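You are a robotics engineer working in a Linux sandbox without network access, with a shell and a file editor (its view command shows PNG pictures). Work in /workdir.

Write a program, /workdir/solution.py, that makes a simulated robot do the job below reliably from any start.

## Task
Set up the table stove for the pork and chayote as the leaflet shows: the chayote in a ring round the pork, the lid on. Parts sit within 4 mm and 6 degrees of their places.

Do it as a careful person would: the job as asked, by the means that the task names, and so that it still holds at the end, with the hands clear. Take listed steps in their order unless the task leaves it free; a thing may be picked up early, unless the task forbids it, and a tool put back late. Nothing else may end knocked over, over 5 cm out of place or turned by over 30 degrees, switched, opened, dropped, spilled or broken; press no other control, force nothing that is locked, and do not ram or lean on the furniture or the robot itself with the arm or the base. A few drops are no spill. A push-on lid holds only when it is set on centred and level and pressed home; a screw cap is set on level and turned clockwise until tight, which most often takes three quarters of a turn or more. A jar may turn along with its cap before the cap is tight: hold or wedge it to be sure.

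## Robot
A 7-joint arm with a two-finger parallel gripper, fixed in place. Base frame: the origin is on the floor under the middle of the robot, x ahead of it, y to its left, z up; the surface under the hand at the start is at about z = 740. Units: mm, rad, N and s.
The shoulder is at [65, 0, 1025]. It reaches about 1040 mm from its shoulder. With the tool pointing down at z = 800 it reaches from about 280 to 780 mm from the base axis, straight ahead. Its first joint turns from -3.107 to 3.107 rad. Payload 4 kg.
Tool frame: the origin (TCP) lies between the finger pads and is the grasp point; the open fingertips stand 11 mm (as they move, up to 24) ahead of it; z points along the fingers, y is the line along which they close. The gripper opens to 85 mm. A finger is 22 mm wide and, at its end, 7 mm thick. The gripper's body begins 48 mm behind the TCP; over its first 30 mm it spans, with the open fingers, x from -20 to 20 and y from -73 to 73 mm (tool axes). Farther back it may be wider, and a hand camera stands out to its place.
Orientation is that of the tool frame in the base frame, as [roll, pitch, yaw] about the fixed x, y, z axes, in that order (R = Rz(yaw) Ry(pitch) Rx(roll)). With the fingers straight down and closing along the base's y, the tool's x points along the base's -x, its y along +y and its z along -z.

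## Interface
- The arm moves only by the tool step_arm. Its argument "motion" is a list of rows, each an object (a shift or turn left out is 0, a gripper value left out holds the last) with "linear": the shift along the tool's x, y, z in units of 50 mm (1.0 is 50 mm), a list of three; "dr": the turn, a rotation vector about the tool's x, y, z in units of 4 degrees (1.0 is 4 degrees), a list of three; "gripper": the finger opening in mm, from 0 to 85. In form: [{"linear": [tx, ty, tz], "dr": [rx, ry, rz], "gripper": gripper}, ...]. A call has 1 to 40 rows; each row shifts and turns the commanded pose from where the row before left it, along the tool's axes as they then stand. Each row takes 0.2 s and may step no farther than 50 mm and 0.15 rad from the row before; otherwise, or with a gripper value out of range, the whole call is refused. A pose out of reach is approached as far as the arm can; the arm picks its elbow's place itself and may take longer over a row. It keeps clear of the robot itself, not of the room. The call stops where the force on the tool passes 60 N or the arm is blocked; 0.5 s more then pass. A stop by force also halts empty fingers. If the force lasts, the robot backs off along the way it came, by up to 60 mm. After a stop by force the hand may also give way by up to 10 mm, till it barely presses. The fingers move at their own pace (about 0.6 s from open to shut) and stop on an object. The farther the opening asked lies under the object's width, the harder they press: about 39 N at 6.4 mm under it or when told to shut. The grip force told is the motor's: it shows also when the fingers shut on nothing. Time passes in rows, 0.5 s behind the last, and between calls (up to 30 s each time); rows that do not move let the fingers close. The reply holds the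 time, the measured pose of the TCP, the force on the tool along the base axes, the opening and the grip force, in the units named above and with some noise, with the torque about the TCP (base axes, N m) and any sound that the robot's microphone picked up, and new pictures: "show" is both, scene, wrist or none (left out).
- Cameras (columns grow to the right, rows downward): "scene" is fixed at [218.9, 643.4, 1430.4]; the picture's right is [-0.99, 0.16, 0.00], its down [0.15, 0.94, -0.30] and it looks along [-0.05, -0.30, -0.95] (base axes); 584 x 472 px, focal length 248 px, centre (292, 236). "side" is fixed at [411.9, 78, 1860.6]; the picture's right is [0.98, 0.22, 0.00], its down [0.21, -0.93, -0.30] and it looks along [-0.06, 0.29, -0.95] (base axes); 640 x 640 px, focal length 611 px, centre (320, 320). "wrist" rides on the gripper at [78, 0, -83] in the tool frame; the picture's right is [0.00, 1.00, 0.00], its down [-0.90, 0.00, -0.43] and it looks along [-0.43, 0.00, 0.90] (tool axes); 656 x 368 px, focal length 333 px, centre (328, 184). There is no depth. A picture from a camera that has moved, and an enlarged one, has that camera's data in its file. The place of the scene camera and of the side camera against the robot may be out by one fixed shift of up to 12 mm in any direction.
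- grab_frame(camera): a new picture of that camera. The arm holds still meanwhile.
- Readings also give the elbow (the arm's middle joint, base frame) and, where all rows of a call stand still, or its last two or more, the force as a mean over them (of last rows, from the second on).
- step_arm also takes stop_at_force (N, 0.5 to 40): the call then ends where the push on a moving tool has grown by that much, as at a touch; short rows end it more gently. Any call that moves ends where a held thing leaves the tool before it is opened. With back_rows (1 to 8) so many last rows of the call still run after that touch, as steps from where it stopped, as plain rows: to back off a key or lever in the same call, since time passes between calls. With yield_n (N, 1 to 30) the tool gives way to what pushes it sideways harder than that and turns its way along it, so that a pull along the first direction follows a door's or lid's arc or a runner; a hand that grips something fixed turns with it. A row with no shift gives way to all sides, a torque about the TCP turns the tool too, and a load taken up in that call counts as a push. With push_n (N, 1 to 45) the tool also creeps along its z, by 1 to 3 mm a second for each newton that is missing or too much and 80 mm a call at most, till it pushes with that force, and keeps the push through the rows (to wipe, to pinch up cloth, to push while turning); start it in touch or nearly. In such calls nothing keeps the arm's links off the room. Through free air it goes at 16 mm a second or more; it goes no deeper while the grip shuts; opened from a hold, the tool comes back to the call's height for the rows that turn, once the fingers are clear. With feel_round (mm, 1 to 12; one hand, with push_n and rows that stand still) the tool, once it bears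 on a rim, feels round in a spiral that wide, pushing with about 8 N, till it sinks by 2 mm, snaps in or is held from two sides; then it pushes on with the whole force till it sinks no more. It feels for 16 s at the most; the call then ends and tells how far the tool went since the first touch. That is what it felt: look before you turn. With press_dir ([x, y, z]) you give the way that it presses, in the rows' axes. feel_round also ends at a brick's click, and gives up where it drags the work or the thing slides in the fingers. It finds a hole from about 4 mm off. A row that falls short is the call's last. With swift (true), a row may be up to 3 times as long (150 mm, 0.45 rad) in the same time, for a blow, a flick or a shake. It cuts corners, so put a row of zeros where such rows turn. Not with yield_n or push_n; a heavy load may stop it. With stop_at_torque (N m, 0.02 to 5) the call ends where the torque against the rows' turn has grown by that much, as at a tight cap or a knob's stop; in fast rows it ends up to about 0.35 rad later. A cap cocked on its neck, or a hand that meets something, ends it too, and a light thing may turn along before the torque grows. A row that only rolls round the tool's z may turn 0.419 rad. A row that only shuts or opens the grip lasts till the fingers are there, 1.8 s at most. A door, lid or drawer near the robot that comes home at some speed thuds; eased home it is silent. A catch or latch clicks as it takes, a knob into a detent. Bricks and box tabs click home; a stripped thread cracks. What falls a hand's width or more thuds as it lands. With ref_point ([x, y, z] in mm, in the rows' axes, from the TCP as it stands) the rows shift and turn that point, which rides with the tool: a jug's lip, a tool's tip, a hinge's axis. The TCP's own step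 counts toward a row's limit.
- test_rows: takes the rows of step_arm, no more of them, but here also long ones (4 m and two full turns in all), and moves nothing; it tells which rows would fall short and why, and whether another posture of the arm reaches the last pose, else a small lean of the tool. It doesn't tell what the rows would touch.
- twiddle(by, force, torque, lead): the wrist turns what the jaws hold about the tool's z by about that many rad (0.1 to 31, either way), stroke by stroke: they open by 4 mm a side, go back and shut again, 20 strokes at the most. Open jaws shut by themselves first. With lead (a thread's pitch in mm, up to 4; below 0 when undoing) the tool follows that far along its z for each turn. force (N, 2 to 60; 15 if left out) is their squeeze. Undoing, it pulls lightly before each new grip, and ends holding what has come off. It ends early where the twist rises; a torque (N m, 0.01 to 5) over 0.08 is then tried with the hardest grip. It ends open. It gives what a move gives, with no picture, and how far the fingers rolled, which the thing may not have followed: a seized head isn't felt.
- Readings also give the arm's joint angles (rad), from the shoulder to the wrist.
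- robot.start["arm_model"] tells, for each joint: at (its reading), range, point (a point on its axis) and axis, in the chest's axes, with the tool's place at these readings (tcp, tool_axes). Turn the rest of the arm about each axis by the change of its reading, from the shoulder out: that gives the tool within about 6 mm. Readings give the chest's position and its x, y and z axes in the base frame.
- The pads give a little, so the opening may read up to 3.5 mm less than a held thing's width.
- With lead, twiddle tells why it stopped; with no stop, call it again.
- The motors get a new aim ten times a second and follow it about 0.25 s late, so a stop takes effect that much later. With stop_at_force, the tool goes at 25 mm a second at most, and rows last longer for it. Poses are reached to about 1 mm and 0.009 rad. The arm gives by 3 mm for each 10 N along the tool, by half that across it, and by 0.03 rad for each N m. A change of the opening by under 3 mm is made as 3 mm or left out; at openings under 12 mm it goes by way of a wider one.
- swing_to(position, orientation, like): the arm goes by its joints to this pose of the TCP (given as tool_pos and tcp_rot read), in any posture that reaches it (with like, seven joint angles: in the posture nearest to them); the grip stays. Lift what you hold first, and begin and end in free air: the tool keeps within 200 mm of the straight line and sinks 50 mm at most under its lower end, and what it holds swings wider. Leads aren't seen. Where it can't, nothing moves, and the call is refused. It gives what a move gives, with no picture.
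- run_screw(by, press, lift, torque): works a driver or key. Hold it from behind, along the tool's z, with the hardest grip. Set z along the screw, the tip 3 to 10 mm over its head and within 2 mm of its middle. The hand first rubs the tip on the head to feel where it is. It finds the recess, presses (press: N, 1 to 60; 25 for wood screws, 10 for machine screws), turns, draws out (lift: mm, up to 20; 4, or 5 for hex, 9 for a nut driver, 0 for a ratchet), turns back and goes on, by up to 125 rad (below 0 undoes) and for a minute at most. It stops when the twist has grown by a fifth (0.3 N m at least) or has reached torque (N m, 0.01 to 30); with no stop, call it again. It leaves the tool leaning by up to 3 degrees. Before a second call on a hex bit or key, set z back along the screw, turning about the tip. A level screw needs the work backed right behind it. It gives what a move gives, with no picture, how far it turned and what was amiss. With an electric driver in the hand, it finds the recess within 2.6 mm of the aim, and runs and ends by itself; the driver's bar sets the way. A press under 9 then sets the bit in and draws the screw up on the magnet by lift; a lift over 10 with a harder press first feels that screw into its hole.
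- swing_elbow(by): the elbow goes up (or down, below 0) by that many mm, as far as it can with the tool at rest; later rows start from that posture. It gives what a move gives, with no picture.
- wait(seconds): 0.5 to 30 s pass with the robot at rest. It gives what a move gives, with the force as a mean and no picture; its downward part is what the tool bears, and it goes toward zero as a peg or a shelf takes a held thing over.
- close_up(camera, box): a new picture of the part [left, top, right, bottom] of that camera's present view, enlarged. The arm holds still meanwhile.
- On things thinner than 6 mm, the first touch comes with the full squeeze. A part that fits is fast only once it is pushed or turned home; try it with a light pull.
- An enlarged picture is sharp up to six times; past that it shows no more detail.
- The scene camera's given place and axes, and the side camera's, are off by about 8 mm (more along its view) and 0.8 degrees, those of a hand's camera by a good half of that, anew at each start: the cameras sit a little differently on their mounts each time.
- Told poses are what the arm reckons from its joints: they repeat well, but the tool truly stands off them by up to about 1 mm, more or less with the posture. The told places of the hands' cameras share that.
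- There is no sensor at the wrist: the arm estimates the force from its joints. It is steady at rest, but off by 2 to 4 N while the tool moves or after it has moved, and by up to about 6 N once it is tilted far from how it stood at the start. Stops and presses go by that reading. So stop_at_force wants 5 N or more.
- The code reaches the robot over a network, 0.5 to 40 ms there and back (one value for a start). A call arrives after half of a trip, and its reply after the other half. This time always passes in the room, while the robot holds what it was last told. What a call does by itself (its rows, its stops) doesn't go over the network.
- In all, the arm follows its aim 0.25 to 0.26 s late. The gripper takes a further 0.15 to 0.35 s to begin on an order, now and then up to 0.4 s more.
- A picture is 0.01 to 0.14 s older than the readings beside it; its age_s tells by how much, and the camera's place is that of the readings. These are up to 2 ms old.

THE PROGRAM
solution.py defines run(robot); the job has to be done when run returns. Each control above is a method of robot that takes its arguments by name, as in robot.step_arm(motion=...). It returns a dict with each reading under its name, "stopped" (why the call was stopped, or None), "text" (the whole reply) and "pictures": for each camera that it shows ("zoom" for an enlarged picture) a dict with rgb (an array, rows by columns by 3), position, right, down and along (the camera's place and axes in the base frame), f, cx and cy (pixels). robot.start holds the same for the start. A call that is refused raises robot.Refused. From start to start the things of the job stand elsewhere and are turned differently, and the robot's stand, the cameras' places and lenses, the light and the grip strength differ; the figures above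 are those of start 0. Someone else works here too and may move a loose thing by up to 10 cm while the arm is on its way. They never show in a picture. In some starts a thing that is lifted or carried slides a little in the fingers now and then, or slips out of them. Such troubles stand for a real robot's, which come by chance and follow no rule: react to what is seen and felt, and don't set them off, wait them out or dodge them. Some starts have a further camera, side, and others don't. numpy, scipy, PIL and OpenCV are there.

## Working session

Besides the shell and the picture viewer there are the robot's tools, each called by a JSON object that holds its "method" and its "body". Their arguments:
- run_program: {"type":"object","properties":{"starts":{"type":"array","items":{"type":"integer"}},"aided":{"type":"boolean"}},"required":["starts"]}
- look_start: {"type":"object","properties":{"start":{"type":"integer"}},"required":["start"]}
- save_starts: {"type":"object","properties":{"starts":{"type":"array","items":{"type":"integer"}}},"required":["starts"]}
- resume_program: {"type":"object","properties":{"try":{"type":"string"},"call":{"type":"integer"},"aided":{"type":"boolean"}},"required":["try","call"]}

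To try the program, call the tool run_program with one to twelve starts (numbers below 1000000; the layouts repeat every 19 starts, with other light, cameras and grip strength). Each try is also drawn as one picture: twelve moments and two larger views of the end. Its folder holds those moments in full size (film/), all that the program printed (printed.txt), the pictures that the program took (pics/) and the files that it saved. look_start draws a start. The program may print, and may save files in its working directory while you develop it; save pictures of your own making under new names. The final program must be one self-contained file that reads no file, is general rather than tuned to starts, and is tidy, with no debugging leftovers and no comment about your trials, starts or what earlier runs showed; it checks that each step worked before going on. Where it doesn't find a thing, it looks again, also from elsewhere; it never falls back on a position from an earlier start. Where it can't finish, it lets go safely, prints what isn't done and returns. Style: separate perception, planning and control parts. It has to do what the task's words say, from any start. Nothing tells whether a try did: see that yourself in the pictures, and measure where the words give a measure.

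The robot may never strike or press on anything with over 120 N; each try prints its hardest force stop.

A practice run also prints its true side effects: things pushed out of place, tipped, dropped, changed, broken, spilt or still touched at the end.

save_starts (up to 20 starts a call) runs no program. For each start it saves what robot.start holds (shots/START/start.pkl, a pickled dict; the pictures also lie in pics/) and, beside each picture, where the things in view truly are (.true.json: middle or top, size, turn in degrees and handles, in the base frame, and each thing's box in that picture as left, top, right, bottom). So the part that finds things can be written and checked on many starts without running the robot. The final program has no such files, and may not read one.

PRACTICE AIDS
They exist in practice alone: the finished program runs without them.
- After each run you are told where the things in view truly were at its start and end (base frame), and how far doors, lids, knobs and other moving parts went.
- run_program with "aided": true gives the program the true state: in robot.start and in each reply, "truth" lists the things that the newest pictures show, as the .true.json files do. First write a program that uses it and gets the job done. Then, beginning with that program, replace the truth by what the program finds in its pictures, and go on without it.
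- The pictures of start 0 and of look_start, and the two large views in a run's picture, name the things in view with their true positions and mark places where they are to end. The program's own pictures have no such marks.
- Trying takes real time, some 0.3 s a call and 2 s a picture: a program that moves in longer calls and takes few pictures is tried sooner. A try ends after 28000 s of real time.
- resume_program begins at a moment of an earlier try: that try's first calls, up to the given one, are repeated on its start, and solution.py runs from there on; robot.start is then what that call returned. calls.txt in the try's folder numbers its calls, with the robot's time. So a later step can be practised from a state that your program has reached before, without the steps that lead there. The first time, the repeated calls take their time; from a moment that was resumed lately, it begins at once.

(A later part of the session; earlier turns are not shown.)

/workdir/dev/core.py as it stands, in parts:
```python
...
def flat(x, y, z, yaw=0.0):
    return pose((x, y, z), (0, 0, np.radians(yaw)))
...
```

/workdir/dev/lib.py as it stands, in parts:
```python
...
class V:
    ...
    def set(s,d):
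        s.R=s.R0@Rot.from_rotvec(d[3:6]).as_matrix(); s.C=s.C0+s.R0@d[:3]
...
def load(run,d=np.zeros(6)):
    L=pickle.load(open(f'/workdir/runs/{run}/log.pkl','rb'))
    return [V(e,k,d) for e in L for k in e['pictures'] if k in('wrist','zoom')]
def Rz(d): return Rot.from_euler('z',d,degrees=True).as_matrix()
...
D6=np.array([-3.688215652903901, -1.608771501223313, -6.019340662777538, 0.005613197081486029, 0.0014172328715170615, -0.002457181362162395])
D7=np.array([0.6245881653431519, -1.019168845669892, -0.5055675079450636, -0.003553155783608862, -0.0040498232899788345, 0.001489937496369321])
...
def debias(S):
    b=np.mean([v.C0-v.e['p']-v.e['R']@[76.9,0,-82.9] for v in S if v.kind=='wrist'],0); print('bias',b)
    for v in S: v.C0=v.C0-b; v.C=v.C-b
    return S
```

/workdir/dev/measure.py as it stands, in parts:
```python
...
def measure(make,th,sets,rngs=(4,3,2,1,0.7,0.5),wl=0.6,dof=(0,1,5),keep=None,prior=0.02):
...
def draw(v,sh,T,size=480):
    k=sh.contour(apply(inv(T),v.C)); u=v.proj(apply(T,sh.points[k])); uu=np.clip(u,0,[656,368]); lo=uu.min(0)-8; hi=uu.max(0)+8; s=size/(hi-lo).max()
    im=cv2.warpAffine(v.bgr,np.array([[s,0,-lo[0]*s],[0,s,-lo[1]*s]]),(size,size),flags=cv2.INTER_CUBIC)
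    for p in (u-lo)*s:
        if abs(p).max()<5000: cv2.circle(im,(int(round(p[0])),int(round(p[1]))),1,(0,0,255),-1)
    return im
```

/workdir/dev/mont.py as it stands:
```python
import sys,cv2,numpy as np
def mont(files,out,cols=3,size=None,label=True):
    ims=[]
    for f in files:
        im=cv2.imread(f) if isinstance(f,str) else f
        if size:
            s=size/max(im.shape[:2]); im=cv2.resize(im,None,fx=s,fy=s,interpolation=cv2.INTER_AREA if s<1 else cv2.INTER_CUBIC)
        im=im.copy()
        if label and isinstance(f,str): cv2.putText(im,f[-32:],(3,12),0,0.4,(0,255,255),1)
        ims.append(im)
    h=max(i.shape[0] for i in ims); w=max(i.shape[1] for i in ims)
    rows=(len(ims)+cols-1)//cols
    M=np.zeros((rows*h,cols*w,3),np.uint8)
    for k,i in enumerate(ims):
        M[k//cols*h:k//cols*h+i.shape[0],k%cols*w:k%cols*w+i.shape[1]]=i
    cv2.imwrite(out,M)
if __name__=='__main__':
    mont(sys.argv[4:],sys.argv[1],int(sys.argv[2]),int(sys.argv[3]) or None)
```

{"method": "run_program", "body": {"starts": [1], "aided": true}}

```text
start 1: the program ran to its end; ended at 304 s after 280 calls; force stops 0; side effects: stove chayote broken; picture: runs/011_start1/film.png
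truly, at the start (base frame, mm): table stove middle [544.0, 230.0, 784.0], turned -89.0 degrees; gas cartridge middle [352.0, 468.0, 783.0], turned -90.0 degrees; cartridge cover middle [418.0, -306.0, 782.0], turned 101.0 degrees; stove pan support middle [361.0, -65.0, 771.0], turned -90.0 degrees; brass burner head middle [609.0, -289.0, 758.0], turned -19.0 degrees; small deep pan middle [470.0, 616.0, 781.0], turned -90.0 degrees; raw chayote piece middle [376.0, 328.0, 764.0], turned 0.0 degrees; raw chayote piece middle [312.0, 328.0, 764.0], turned 8.0 degrees; raw chayote piece middle [376.0, 279.0, 764.0], turned -8.0 degrees; raw chayote piece middle [312.0, 279.0, 764.0], turned 0.0 degrees; raw chayote piece middle [376.0, 230.0, 764.0], turned 8.0 degrees; raw chayote piece middle [312.0, 230.0, 764.0], turned -8.0 degrees; raw chayote piece middle [376.0, 181.0, 764.0], turned 0.0 degrees; raw chayote piece middle [312.0, 181.0, 764.0], turned 8.0 degrees; pork collar piece middle [307.0, 78.0, 759.0], turned 46.0 degrees; pork collar piece middle [312.0, 132.0, 759.0], turned 0.0 degrees
truly, at the end (base frame, mm): table stove middle [544.0, 230.0, 784.0], turned -89.0 degrees; gas cartridge middle [352.0, 468.0, 783.0], turned -90.0 degrees; cartridge cover middle [418.0, -306.0, 782.0], turned 101.0 degrees; stove pan support middle [361.0, -65.0, 771.0], turned -90.0 degrees; brass burner head middle [609.0, -289.0, 758.0], turned -19.0 degrees; small deep pan middle [470.0, 616.0, 781.0], turned -90.0 degrees; raw chayote piece middle [376.0, 329.0, 764.0], turned 0.0 degrees; raw chayote piece middle [312.0, 329.0, 764.0], turned 8.0 degrees; raw chayote piece middle [376.0, 280.0, 764.0], turned -8.0 degrees; raw chayote piece middle [312.0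, 280.0, 764.0], turned 0.0 degrees; raw chayote piece middle [376.0, 231.0, 764.0], turned 8.0 degrees; raw chayote piece middle [312.0, 230.0, 764.0], turned -8.0 degrees; raw chayote piece middle [376.0, 182.0, 764.0], turned 0.0 degrees; raw chayote piece middle [312.0, 182.0, 764.0], turned 8.0 degrees; pork collar piece middle [306.0, 78.0, 759.0], turned 45.0 degrees; pork collar piece middle [312.0, 132.0, 759.0], turned 0.0 degrees
```

```bash
cd /workdir; grep -v '^ *$' runs/011_start1/printed.txt | grep -v '^grip' | cut -c1-420 | sed 's/ q \[.*\] t/ t/'
```

```text
{'stopped': None, 'text': 'every row is in reach', 'every row is in reach': '', 'truth': [{'name': 'table stove', 'centre': [544.0, 230.0, 784.0], 'size': [285.0, 199.0, 88.0], 'yaw': -89.0, 'tilt': 0, 'foot_top_z': [740.0, 828.0]}, {'name': 'gas cartridge', 'centre': [352.0, 468.0, 783.0], 'size': [66.0, 131.0, 66.0], 'yaw': -90.0, 'tilt': 2, 'foot_top_z': [749.0, 817.0]}, {'name': 'cartridge cover', 'centre': [418.
start go [ 400.  250. 1050.] err [-0.2 -0.8  0.8] [ 0.03 -0.01  0.11] F [0.6, 0.3, -0.3] [0.05, -0.03, 0.23] gap 85.2 0.1 t 1.2
c0 25.3 1.1:26.0/1.0 2.2:26.0/1.9 3.2:26.0/2.2 4.2:26.0/1.2 5.2:26.0/2.0 6.3:26.0/1.9 7.3:26.0/1.6 8.3:26.0/1.8 9.3:26.0/1.9 10.4:26.0/1.8 11.4:26.0/1.3 12.4:26.0/1.9 13.4:26.0/1.6 14.5:26.0/1.5 15.5:26.0/2.3 16.5:26.0/2.2 17.5:26.0/2.1 18.6:26.0/1.7 19.6:26.0/2.2 20.6:26.0/1.9 21.6:26.0/1.8 22.7:26.0/1.9
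c1 24.8 1.1:25.6/3.2 2.2:25.6/3.3 3.2:25.6/3.2 4.2:25.6/3.7 5.2:25.6/3.4 6.3:25.6/3.2 7.3:25.6/3.0 8.3:25.6/3.3 9.3:25.6/2.8 10.4:25.6/3.5 11.4:25.6/3.0 12.4:25.6/3.2 13.4:25.6/3.3 14.5:25.6/3.1 15.5:25.6/3.1 16.5:25.6/2.9 17.5:25.6/3.1 18.6:25.6/3.3 19.6:25.6/2.7 20.6:25.6/3.1 21.6:25.6/3.3 22.7:25.6/3.9
c2 24.3 1.2:23.2/35.3 2.2:24.0/0.2 3.2:24.0/0.0 4.2:24.0/0.1 5.3:24.0/0.2 6.3:24.0/0.0 7.3:24.0/0.0 8.4:24.0/0.1 9.4:24.0/0.1 10.4:24.0/0.1 11.4:24.0/0.0 12.5:24.0/0.1 13.5:24.0/0.1 14.5:24.0/0.1 15.5:24.0/0.1 16.5:24.0/0.0 17.6:24.0/0.1 18.6:24.0/0.1 19.6:24.0/0.0 20.7:24.0/0.0 21.7:24.0/0.0 22.7:24.0/0.1
c3 23.8 0.9:24.8/16.0 1.9:24.0/0.0 2.9:24.4/0.1 4.0:24.4/0.0 5.0:24.4/0.1 6.0:24.4/0.0 7.0:24.4/0.1 8.1:24.4/0.0 9.1:24.4/0.0 10.1:24.4/0.0 11.1:24.4/0.0 12.2:24.4/0.0 13.2:24.4/0.1 14.2:24.4/0.0 15.2:24.4/0.2 16.3:24.4/0.0 17.3:24.4/0.2 18.3:24.4/0.1 19.4:24.4/0.1 20.4:24.4/0.0 21.4:24.4/0.1 22.4:24.4/0.0
c4 23.3 1.1:25.2/5.7 2.2:25.2/5.6 3.2:25.2/5.3 4.2:25.2/5.9 5.2:25.2/5.9 6.3:25.2/5.5 7.3:25.2/5.5 8.3:25.2/5.7 9.3:25.2/5.7 10.4:25.2/5.4 11.4:25.2/5.6 12.4:25.2/5.4 13.4:25.2/5.1 14.5:25.2/5.3 15.5:25.2/5.2 16.5:25.2/4.8 17.5:25.2/5.7 18.6:25.2/5.7 19.6:25.2/5.3 20.6:25.2/5.5 21.7:25.2/5.4 22.7:25.2/5.9
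c5 22.8 1.0:25.2/8.2 2.0:25.2/8.4 3.0:25.2/8.5 4.1:25.2/8.1 5.1:25.2/8.2 6.1:25.2/8.0 7.1:25.2/8.5 8.2:25.2/8.6 9.2:25.2/8.4 10.2:25.2/8.3 11.2:25.2/8.5 12.3:25.2/8.9 13.3:25.2/7.6 14.3:25.2/8.0 15.3:25.2/8.2 16.4:25.2/8.0 17.4:25.2/8.3 18.4:25.2/8.3 19.4:25.2/8.2 20.5:25.2/8.6 21.5:25.2/8.0 22.5:25.2/7.9
c6 22.0 1.3:24.8/15.7 2.3:24.8/15.0 3.4:24.8/16.0 4.4:24.8/15.8 5.4:24.8/15.0 6.4:24.8/15.4 7.5:24.8/15.6 8.5:24.8/15.4 9.5:24.8/15.7 10.5:24.8/15.6 11.6:24.8/15.3 12.6:24.8/15.3 13.6:24.8/15.7 14.7:24.8/15.3 15.7:24.8/15.6 16.7:24.8/15.8 17.7:24.8/15.8 18.8:24.8/14.6 19.8:24.8/15.0 20.8:24.8/15.4 21.8:24.8/15.4 22.9:24.8/15.3
c7 21.0 1.7:24.8/20.0 2.7:24.8/19.7 3.7:24.8/19.7 4.8:24.8/20.1 5.8:24.8/20.2 6.8:24.8/19.7 7.8:24.8/19.6 8.9:24.8/19.5 9.9:24.8/19.7 10.9:24.8/20.0 11.9:24.8/20.0 13.0:24.8/19.7 14.0:24.8/19.8 15.0:24.8/19.5 16.0:24.8/20.4 17.1:24.8/20.2 18.1:24.8/19.7 19.1:24.8/19.9 20.1:24.8/20.3 21.2:24.8/20.1 22.2:24.8/20.1 23.2:24.8/19.8
p1 35.3 1.2:36.8/7.6 2.2:36.8/7.3 3.2:36.8/7.3 4.2:36.8/7.0 5.3:36.8/7.5 6.3:36.8/7.4 7.3:36.8/7.1 8.3:36.8/7.3 9.4:36.8/7.5 10.4:36.8/7.3 11.4:36.8/7.4 12.5:36.8/7.6 13.5:36.8/7.2 14.5:36.8/7.4 15.5:36.8/6.7 16.5:36.8/7.6 17.6:36.8/7.1 18.6:36.8/7.5 19.6:36.8/7.2 20.7:36.8/7.6 21.7:36.8/7.5 22.7:36.8/7.5
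p0 34 1.1:36.4/11.6 2.1:36.4/11.3 3.2:36.4/11.3 4.2:36.4/11.3 5.2:36.4/11.4 6.2:36.4/11.1 7.3:36.4/12.1 8.3:36.4/11.6 9.3:36.4/11.1 10.3:36.4/11.6 11.4:36.4/10.9 12.4:36.4/11.3 13.4:36.4/11.5 14.4:36.4/10.6 15.5:36.4/11.9 16.5:36.4/11.2 17.5:36.4/10.8 18.6:36.4/11.0 19.6:36.4/11.7 20.6:36.4/11.6 21.6:36.4/11.1 22.7:36.4/11.2
```

```bash
cd /workdir
cd dev; cat > m3.py <<'E'
from measure import *
A=debias(load('006_start1',D6)); B=debias(load('007_start3',D7))
def G(S,tag,kind): return [v for v in S if v.tag==tag and v.kind==kind]
print(sorted(set(v.tag for v in A)),sorted(set(v.tag for v in B)))
F=np.load('food.npz'); print(F['p'].round(1).tolist())
ims=[]
sets=[(flat(376,328,764),G(A,'chayote0','zoom')),(flat(376,181,764),G(A,'chayote6','zoom'))]
th,Ts,sh=measure(lambda t:([t.reshape(-1,3)],[],dict(step=2)),F['c'].ravel(),sets,rngs=(1.5,1,1,.7,.5),dof=(0,),prior=.03,wl=.4)
ims+=[draw(v,sh,Ts[0],330) for v in sets[0][1][:6]]+[draw(v,sh,Ts[1],330) for v in sets[1][1][:2]]
sets=[(flat(307,78,758.5,46),G(A,'pork0','zoom')),(flat(312,132,758.5),G(A,'pork1','zoom'))]
th2,Ts,sh=measure(lambda t:([t.reshape(-1,3)],[],dict(step=2)),F['p'].ravel(),sets,rngs=(1.5,1,1,.7,.5),dof=(0,),prior=.03,wl=.4)
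ims+=[draw(v,sh,Ts[0],330) for v in sets[0][1][:4]]+[draw(v,sh,Ts[1],330) for v in sets[1][1][:4]]
np.savez('food2.npz',c=th.reshape(-1,3),p=th2.reshape(-1,3))
mont(ims,'/tmp/a.png',4)
E
python m3.py
```

```text
bias [ 0.27 -1.   -0.34]
bias [-1.01  0.97 -0.46]
['burner0', 'chayote0', 'chayote6', 'cover0', 'deep pan0', 'gas0', 'lid0', 'pork0', 'pork1', 'start', 'support0', 'table stove0'] ['bay', 'fingers', 'handle', 'knob', 'lid', 'pan', 'start']
[[-17.3, -8.1, 0.0], [-16.9, -8.6, 5.1], [-17.0, 10.1, -5.6], [-18.1, 9.5, 3.2], [17.0, -8.4, -3.7], [18.0, -10.1, 5.1], [15.0, 10.3, -1.4], [16.2, 8.3, 5.3], [-11.4, -11.3, -7.1], [-14.2, -12.0, 3.6], [-14.5, 10.9, -5.6], [-9.4, 13.2, 4.5], [12.0, -11.6, -8.2], [16.8, -11.6, 5.5], [10.2, 12.4, -4.9], [10.8, 12.9, 4.5], [-15.0, -10.3, -6.6], [-10.2, -10.1, 8.5], [-13.5, 9.9, -7.9], [-12.8, 8.9, 7.1], [15.5, -9.9, -5.7], [12.3, -9.9, 8.6], [13.2, 9.4, -8.4], [15.0, 10.9, 3.7], [1.2, 14.1, 1.6], [2.0, -14.2, 3.1], [0.0, -0.0, 8.5], [17.5, 2.8, 3.4], [-18.5, 1.5, -0.2]]
med 0.093 th [-19.5, -14.0, -12.8, 20.7, -16.0, -13.4, 15.0, 12.9, -13.4, -15.4, 15.2, -12.3, -13.7, -10.9, 13.0, 6.4, -12.1, 9.6, 15.1, -3.8, 7.2, 12.6, 9.4, 6.5, -11.2, 10.1, 10.9]
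   [376.09 328.   764.  ] [0. 0. 0.]
   [376.27 181.   764.  ] [0. 0. 0.]
med 0.05 th [-17.2, -8.2, -0.1, -17.2, -8.2, 5.5, -18.0, 10.4, -5.2, -18.5, 9.3, 3.8, 17.9, -8.1, -4.5, 18.2, -10.3, 5.5, 14.5, 11.5, -2.0, 16.3, 8.7, 5.7, -12.2, -12.8, -5.9, -13.6, -12.4, 4.0, -14.3, 11.4, -6.1, -8.6, 13.3, 5.1, 11.9, -13.9, -6.9, 16.7, -12.0, 5.4, 10.2, 13.3, -5.4, 10.3, 13.2, 4.8, -16.3, -11.1, -5.7, -10.3, -11.2, 7.8, -13.2, 10.0, -8.1, -12.5, 9.0, 6.9, 16.8, -10.8, -6.0, 12.1, -10.6, 8.2, 15.0, 10.2, -8.1, 14.8, 11.4, 3.2, 0.7, 14.2, 0.3, 1.8, -14.0, 4.0, 0.0, -0.0, 8.5, 17.3, 4.1, 3.1, -18.4, 1.7, 0.8]
   [306.96  77.96 758.5 ] [ 0.  0. 46.]
   [311.96 132.   758.5 ] [0. 0. 0.]
```

View /tmp/a.png

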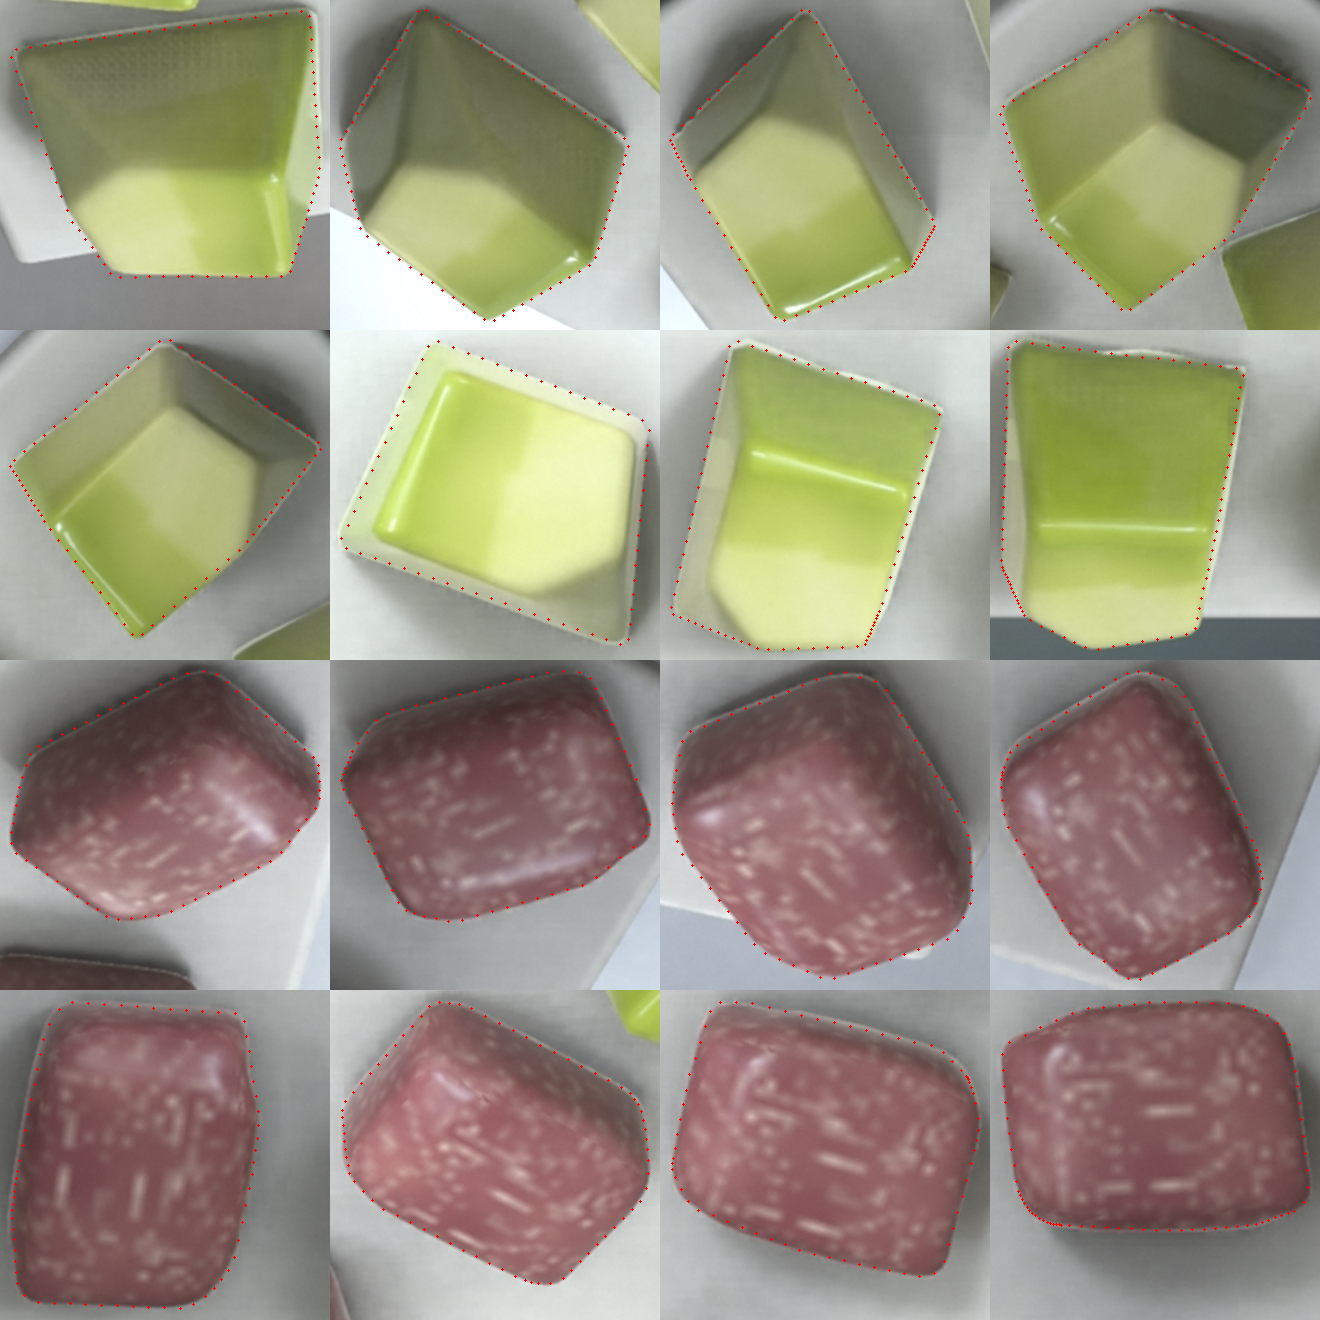

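```bash
cd /workdir/dev; python -c "
from lib import *
import json
for run in ('006_start1','007_start3'):
    A=load(run)
    for kind in ('wrist','zoom'):
        S=[v for v in A if v.kind==kind]
        M=np.vstack([np.c_[v.R0,np.eye(3)] for v in S]); y=np.concatenate([v.C0-v.e['p'] for v in S])
        x=np.linalg.lstsq(M,y,rcond=None)[0]; print(run,kind,x,(M@x-y).std().round(3),abs(M@x-y).max().round(2),'tool_pos' in S[3].e)
ims=[]
for s in range(19):
    st=pickle.load(open(f'../shots/{s}/start.pkl','rb')); T=json.load(open(f'../shots/{s}/pics/000_scene.true.json'))['things']
    c=np.array([t['centre'] for t in T]); az=np.degrees(np.arctan2(c[:,1],c[:,0]-60)); r=np.hypot(c[:,1],c[:,0]-60)
    print(s,T[0]['centre'],T[0]['yaw'],'az',az.min().round(),az[0].round(),az.max().round(),'r',r.min().round(),r[0].round(),r.max().round(),np.round(st['tool_pos']),st['chest position'],list(st['pictures']),round(st['pictures']['wrist']['f']))
    p=st['pictures']['scene']; R=np.array([p['right'],p['down'],p['along']]).T; S=Rz(T[0]['yaw']); O=np.array(T[0]['centre'])+S@[0,7,-44]
    x,y=np.meshgrid(np.arange(-650,750,3.5),np.arange(450,-350,-3.5)); X=O+np.stack([x,y,0*x],-1)@S.T
    q=(X-p['position'])@R; u=(q[...,:2]/q[...,2:]*p['f']+[p['cx'],p['cy']]).astype('f4')
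    im=cv2.remap(np.ascontiguousarray(p['rgb'][...,::-1]),u,None,1)
    for yy in (100,150,200): im[int((450-yy)/3.5),::3]=(0,0,255)
    for xx in (-300,-200,200,300): im[::3,int((xx+650)/3.5)]=(0,0,255)
    cv2.putText(im,str(s),(5,220),0,.7,(0,255,255),2); ims.append(im)
mont(ims,'/tmp/a.png',4)
"
```

```text
006_start1 wrist [   0.1   -33.72 -107.95    0.36   -1.05   -0.37] 0.169 0.55 True
006_start1 zoom [   0.09  -33.75 -107.92    0.37   -1.05   -0.34] 0.175 0.53 False
007_start3 wrist [   0.01  -33.64 -108.06   -0.96    1.04   -0.59] 0.145 0.41 True
007_start3 zoom [  33.71    1.48 -196.71    2.78   62.58  -13.72] 90.398 188.99 False
0 [347.0, 575.0, 784.0] -40.0 az 8.0 63.0 92.0 r 372.0 643.0 805.0 [ -10.  460. 1049.] [0.0, 0.0, 1025.0] ['scene', 'wrist', 'side'] 333
1 [544.0, 230.0, 784.0] -89.0 az -41.0 25.0 58.0 r 259.0 536.0 740.0 [ 454.  298. 1056.] [0.2, 0.0, 1024.6] ['scene', 'wrist', 'side'] 333
2 [434.0, 568.0, 784.0] -42.0 az 11.0 57.0 90.0 r 376.0 680.0 802.0 [ 194.  417. 1068.] [0.1, 0.1, 1024.7] ['scene', 'wrist', 'side'] 333
3 [568.0, 111.0, 784.0] -90.0 az -46.0 12.0 52.0 r 243.0 520.0 667.0 [ 487.  -47. 1048.] [-0.0, 0.1, 1024.8] ['scene', 'wrist', 'side'] 333
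4 [350.0, 491.0, 784.0] -44.0 az 6.0 59.0 93.0 r 299.0 570.0 759.0 [ 196.  321. 1119.] [-0.1, -0.0, 1024.8] ['scene', 'wrist', 'side'] 333
5 [317.0, 553.0, 784.0] -42.0 az 7.0 65.0 95.0 r 352.0 610.0 771.0 [ 152.  344. 1103.] [-0.0, 0.0, 1024.9] ['scene', 'wrist', 'side'] 333
6 [372.0, 494.0, 784.0] -43.0 az 2.0 58.0 95.0 r 296.0 584.0 733.0 [ 512.   62. 1024.] [0.2, -0.3, 1024.6] ['scene', 'wrist', 'side'] 333
7 [457.0, 526.0, 784.0] -50.0 az 0.0 53.0 86.0 r 381.0 659.0 777.0 [ 269.  263. 1121.] [0.2, -0.0, 1024.8] ['scene', 'wrist', 'side'] 333
8 [430.0, 571.0, 784.0] -39.0 az 10.0 57.0 90.0 r 411.0 680.0 814.0 [ 452.   83. 1091.] [0.1, -0.1, 1024.8] ['scene', 'wrist', 'side'] 333
9 [352.0, 582.0, 784.0] -43.0 az 12.0 63.0 94.0 r 370.0 651.0 805.0 [ 424.  305. 1084.] [0.2, -0.0, 1024.8] ['scene', 'wrist', 'side'] 333
10 [341.0, 505.0, 784.0] -37.0 az 5.0 61.0 95.0 r 282.0 578.0 730.0 [ 456.   19. 1066.] [-0.0, 0.0, 1024.8] ['scene', 'wrist', 'side'] 333
11 [404.0, 580.0, 784.0] -53.0 az 7.0 59.0 89.0 r 408.0 674.0 805.0 [ 417.  348. 1081.] [0.1, -0.1, 1024.8] ['scene', 'wrist', 'side'] 333
12 [393.0, 471.0, 784.0] -46.0 az -4.0 55.0 91.0 r 327.0 577.0 780.0 [ 138.  403. 1031.] [0.1, -0.0, 1024.9] ['scene', 'wrist', 'side'] 333
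13 [324.0, 534.0, 784.0] -44.0 az 4.0 64.0 98.0 r 343.0 596.0 775.0 [ 485.  246. 1034.] [-0.2, -0.0, 1024.7] ['scene', 'wrist', 'side'] 333
14 [420.0, 590.0, 784.0] -45.0 az 8.0 59.0 88.0 r 388.0 691.0 802.0 [ 443.  124. 1104.] [0.1, 0.1, 1024.8] ['scene', 'wrist', 'side'] 333
15 [553.0, 51.0, 784.0] -92.0 az -59.0 6.0 47.0 r 208.0 496.0 703.0 [ 459.   26. 1085.] [-0.2, 0.1, 1024.8] ['scene', 'wrist', 'side'] 333
16 [571.0, 251.0, 784.0] -90.0 az -36.0 26.0 60.0 r 233.0 569.0 862.0 [ 442.  127. 1066.] [0.0, 0.1, 1024.8] ['scene', 'wrist', 'side'] 333
17 [567.0, 95.0, 784.0] -90.0 az -50.0 11.0 52.0 r 250.0 516.0 691.0 [ 451.   89. 1115.] [-0.0, 0.1, 1024.7] ['scene', 'wrist', 'side'] 333
18 [354.0, 540.0, 784.0] -48.0 az 13.0 61.0 93.0 r 339.0 615.0 787.0 [  93.  457. 1036.] [0.1, 0.1, 1024.8] ['scene', 'wrist', 'side'] 333
```

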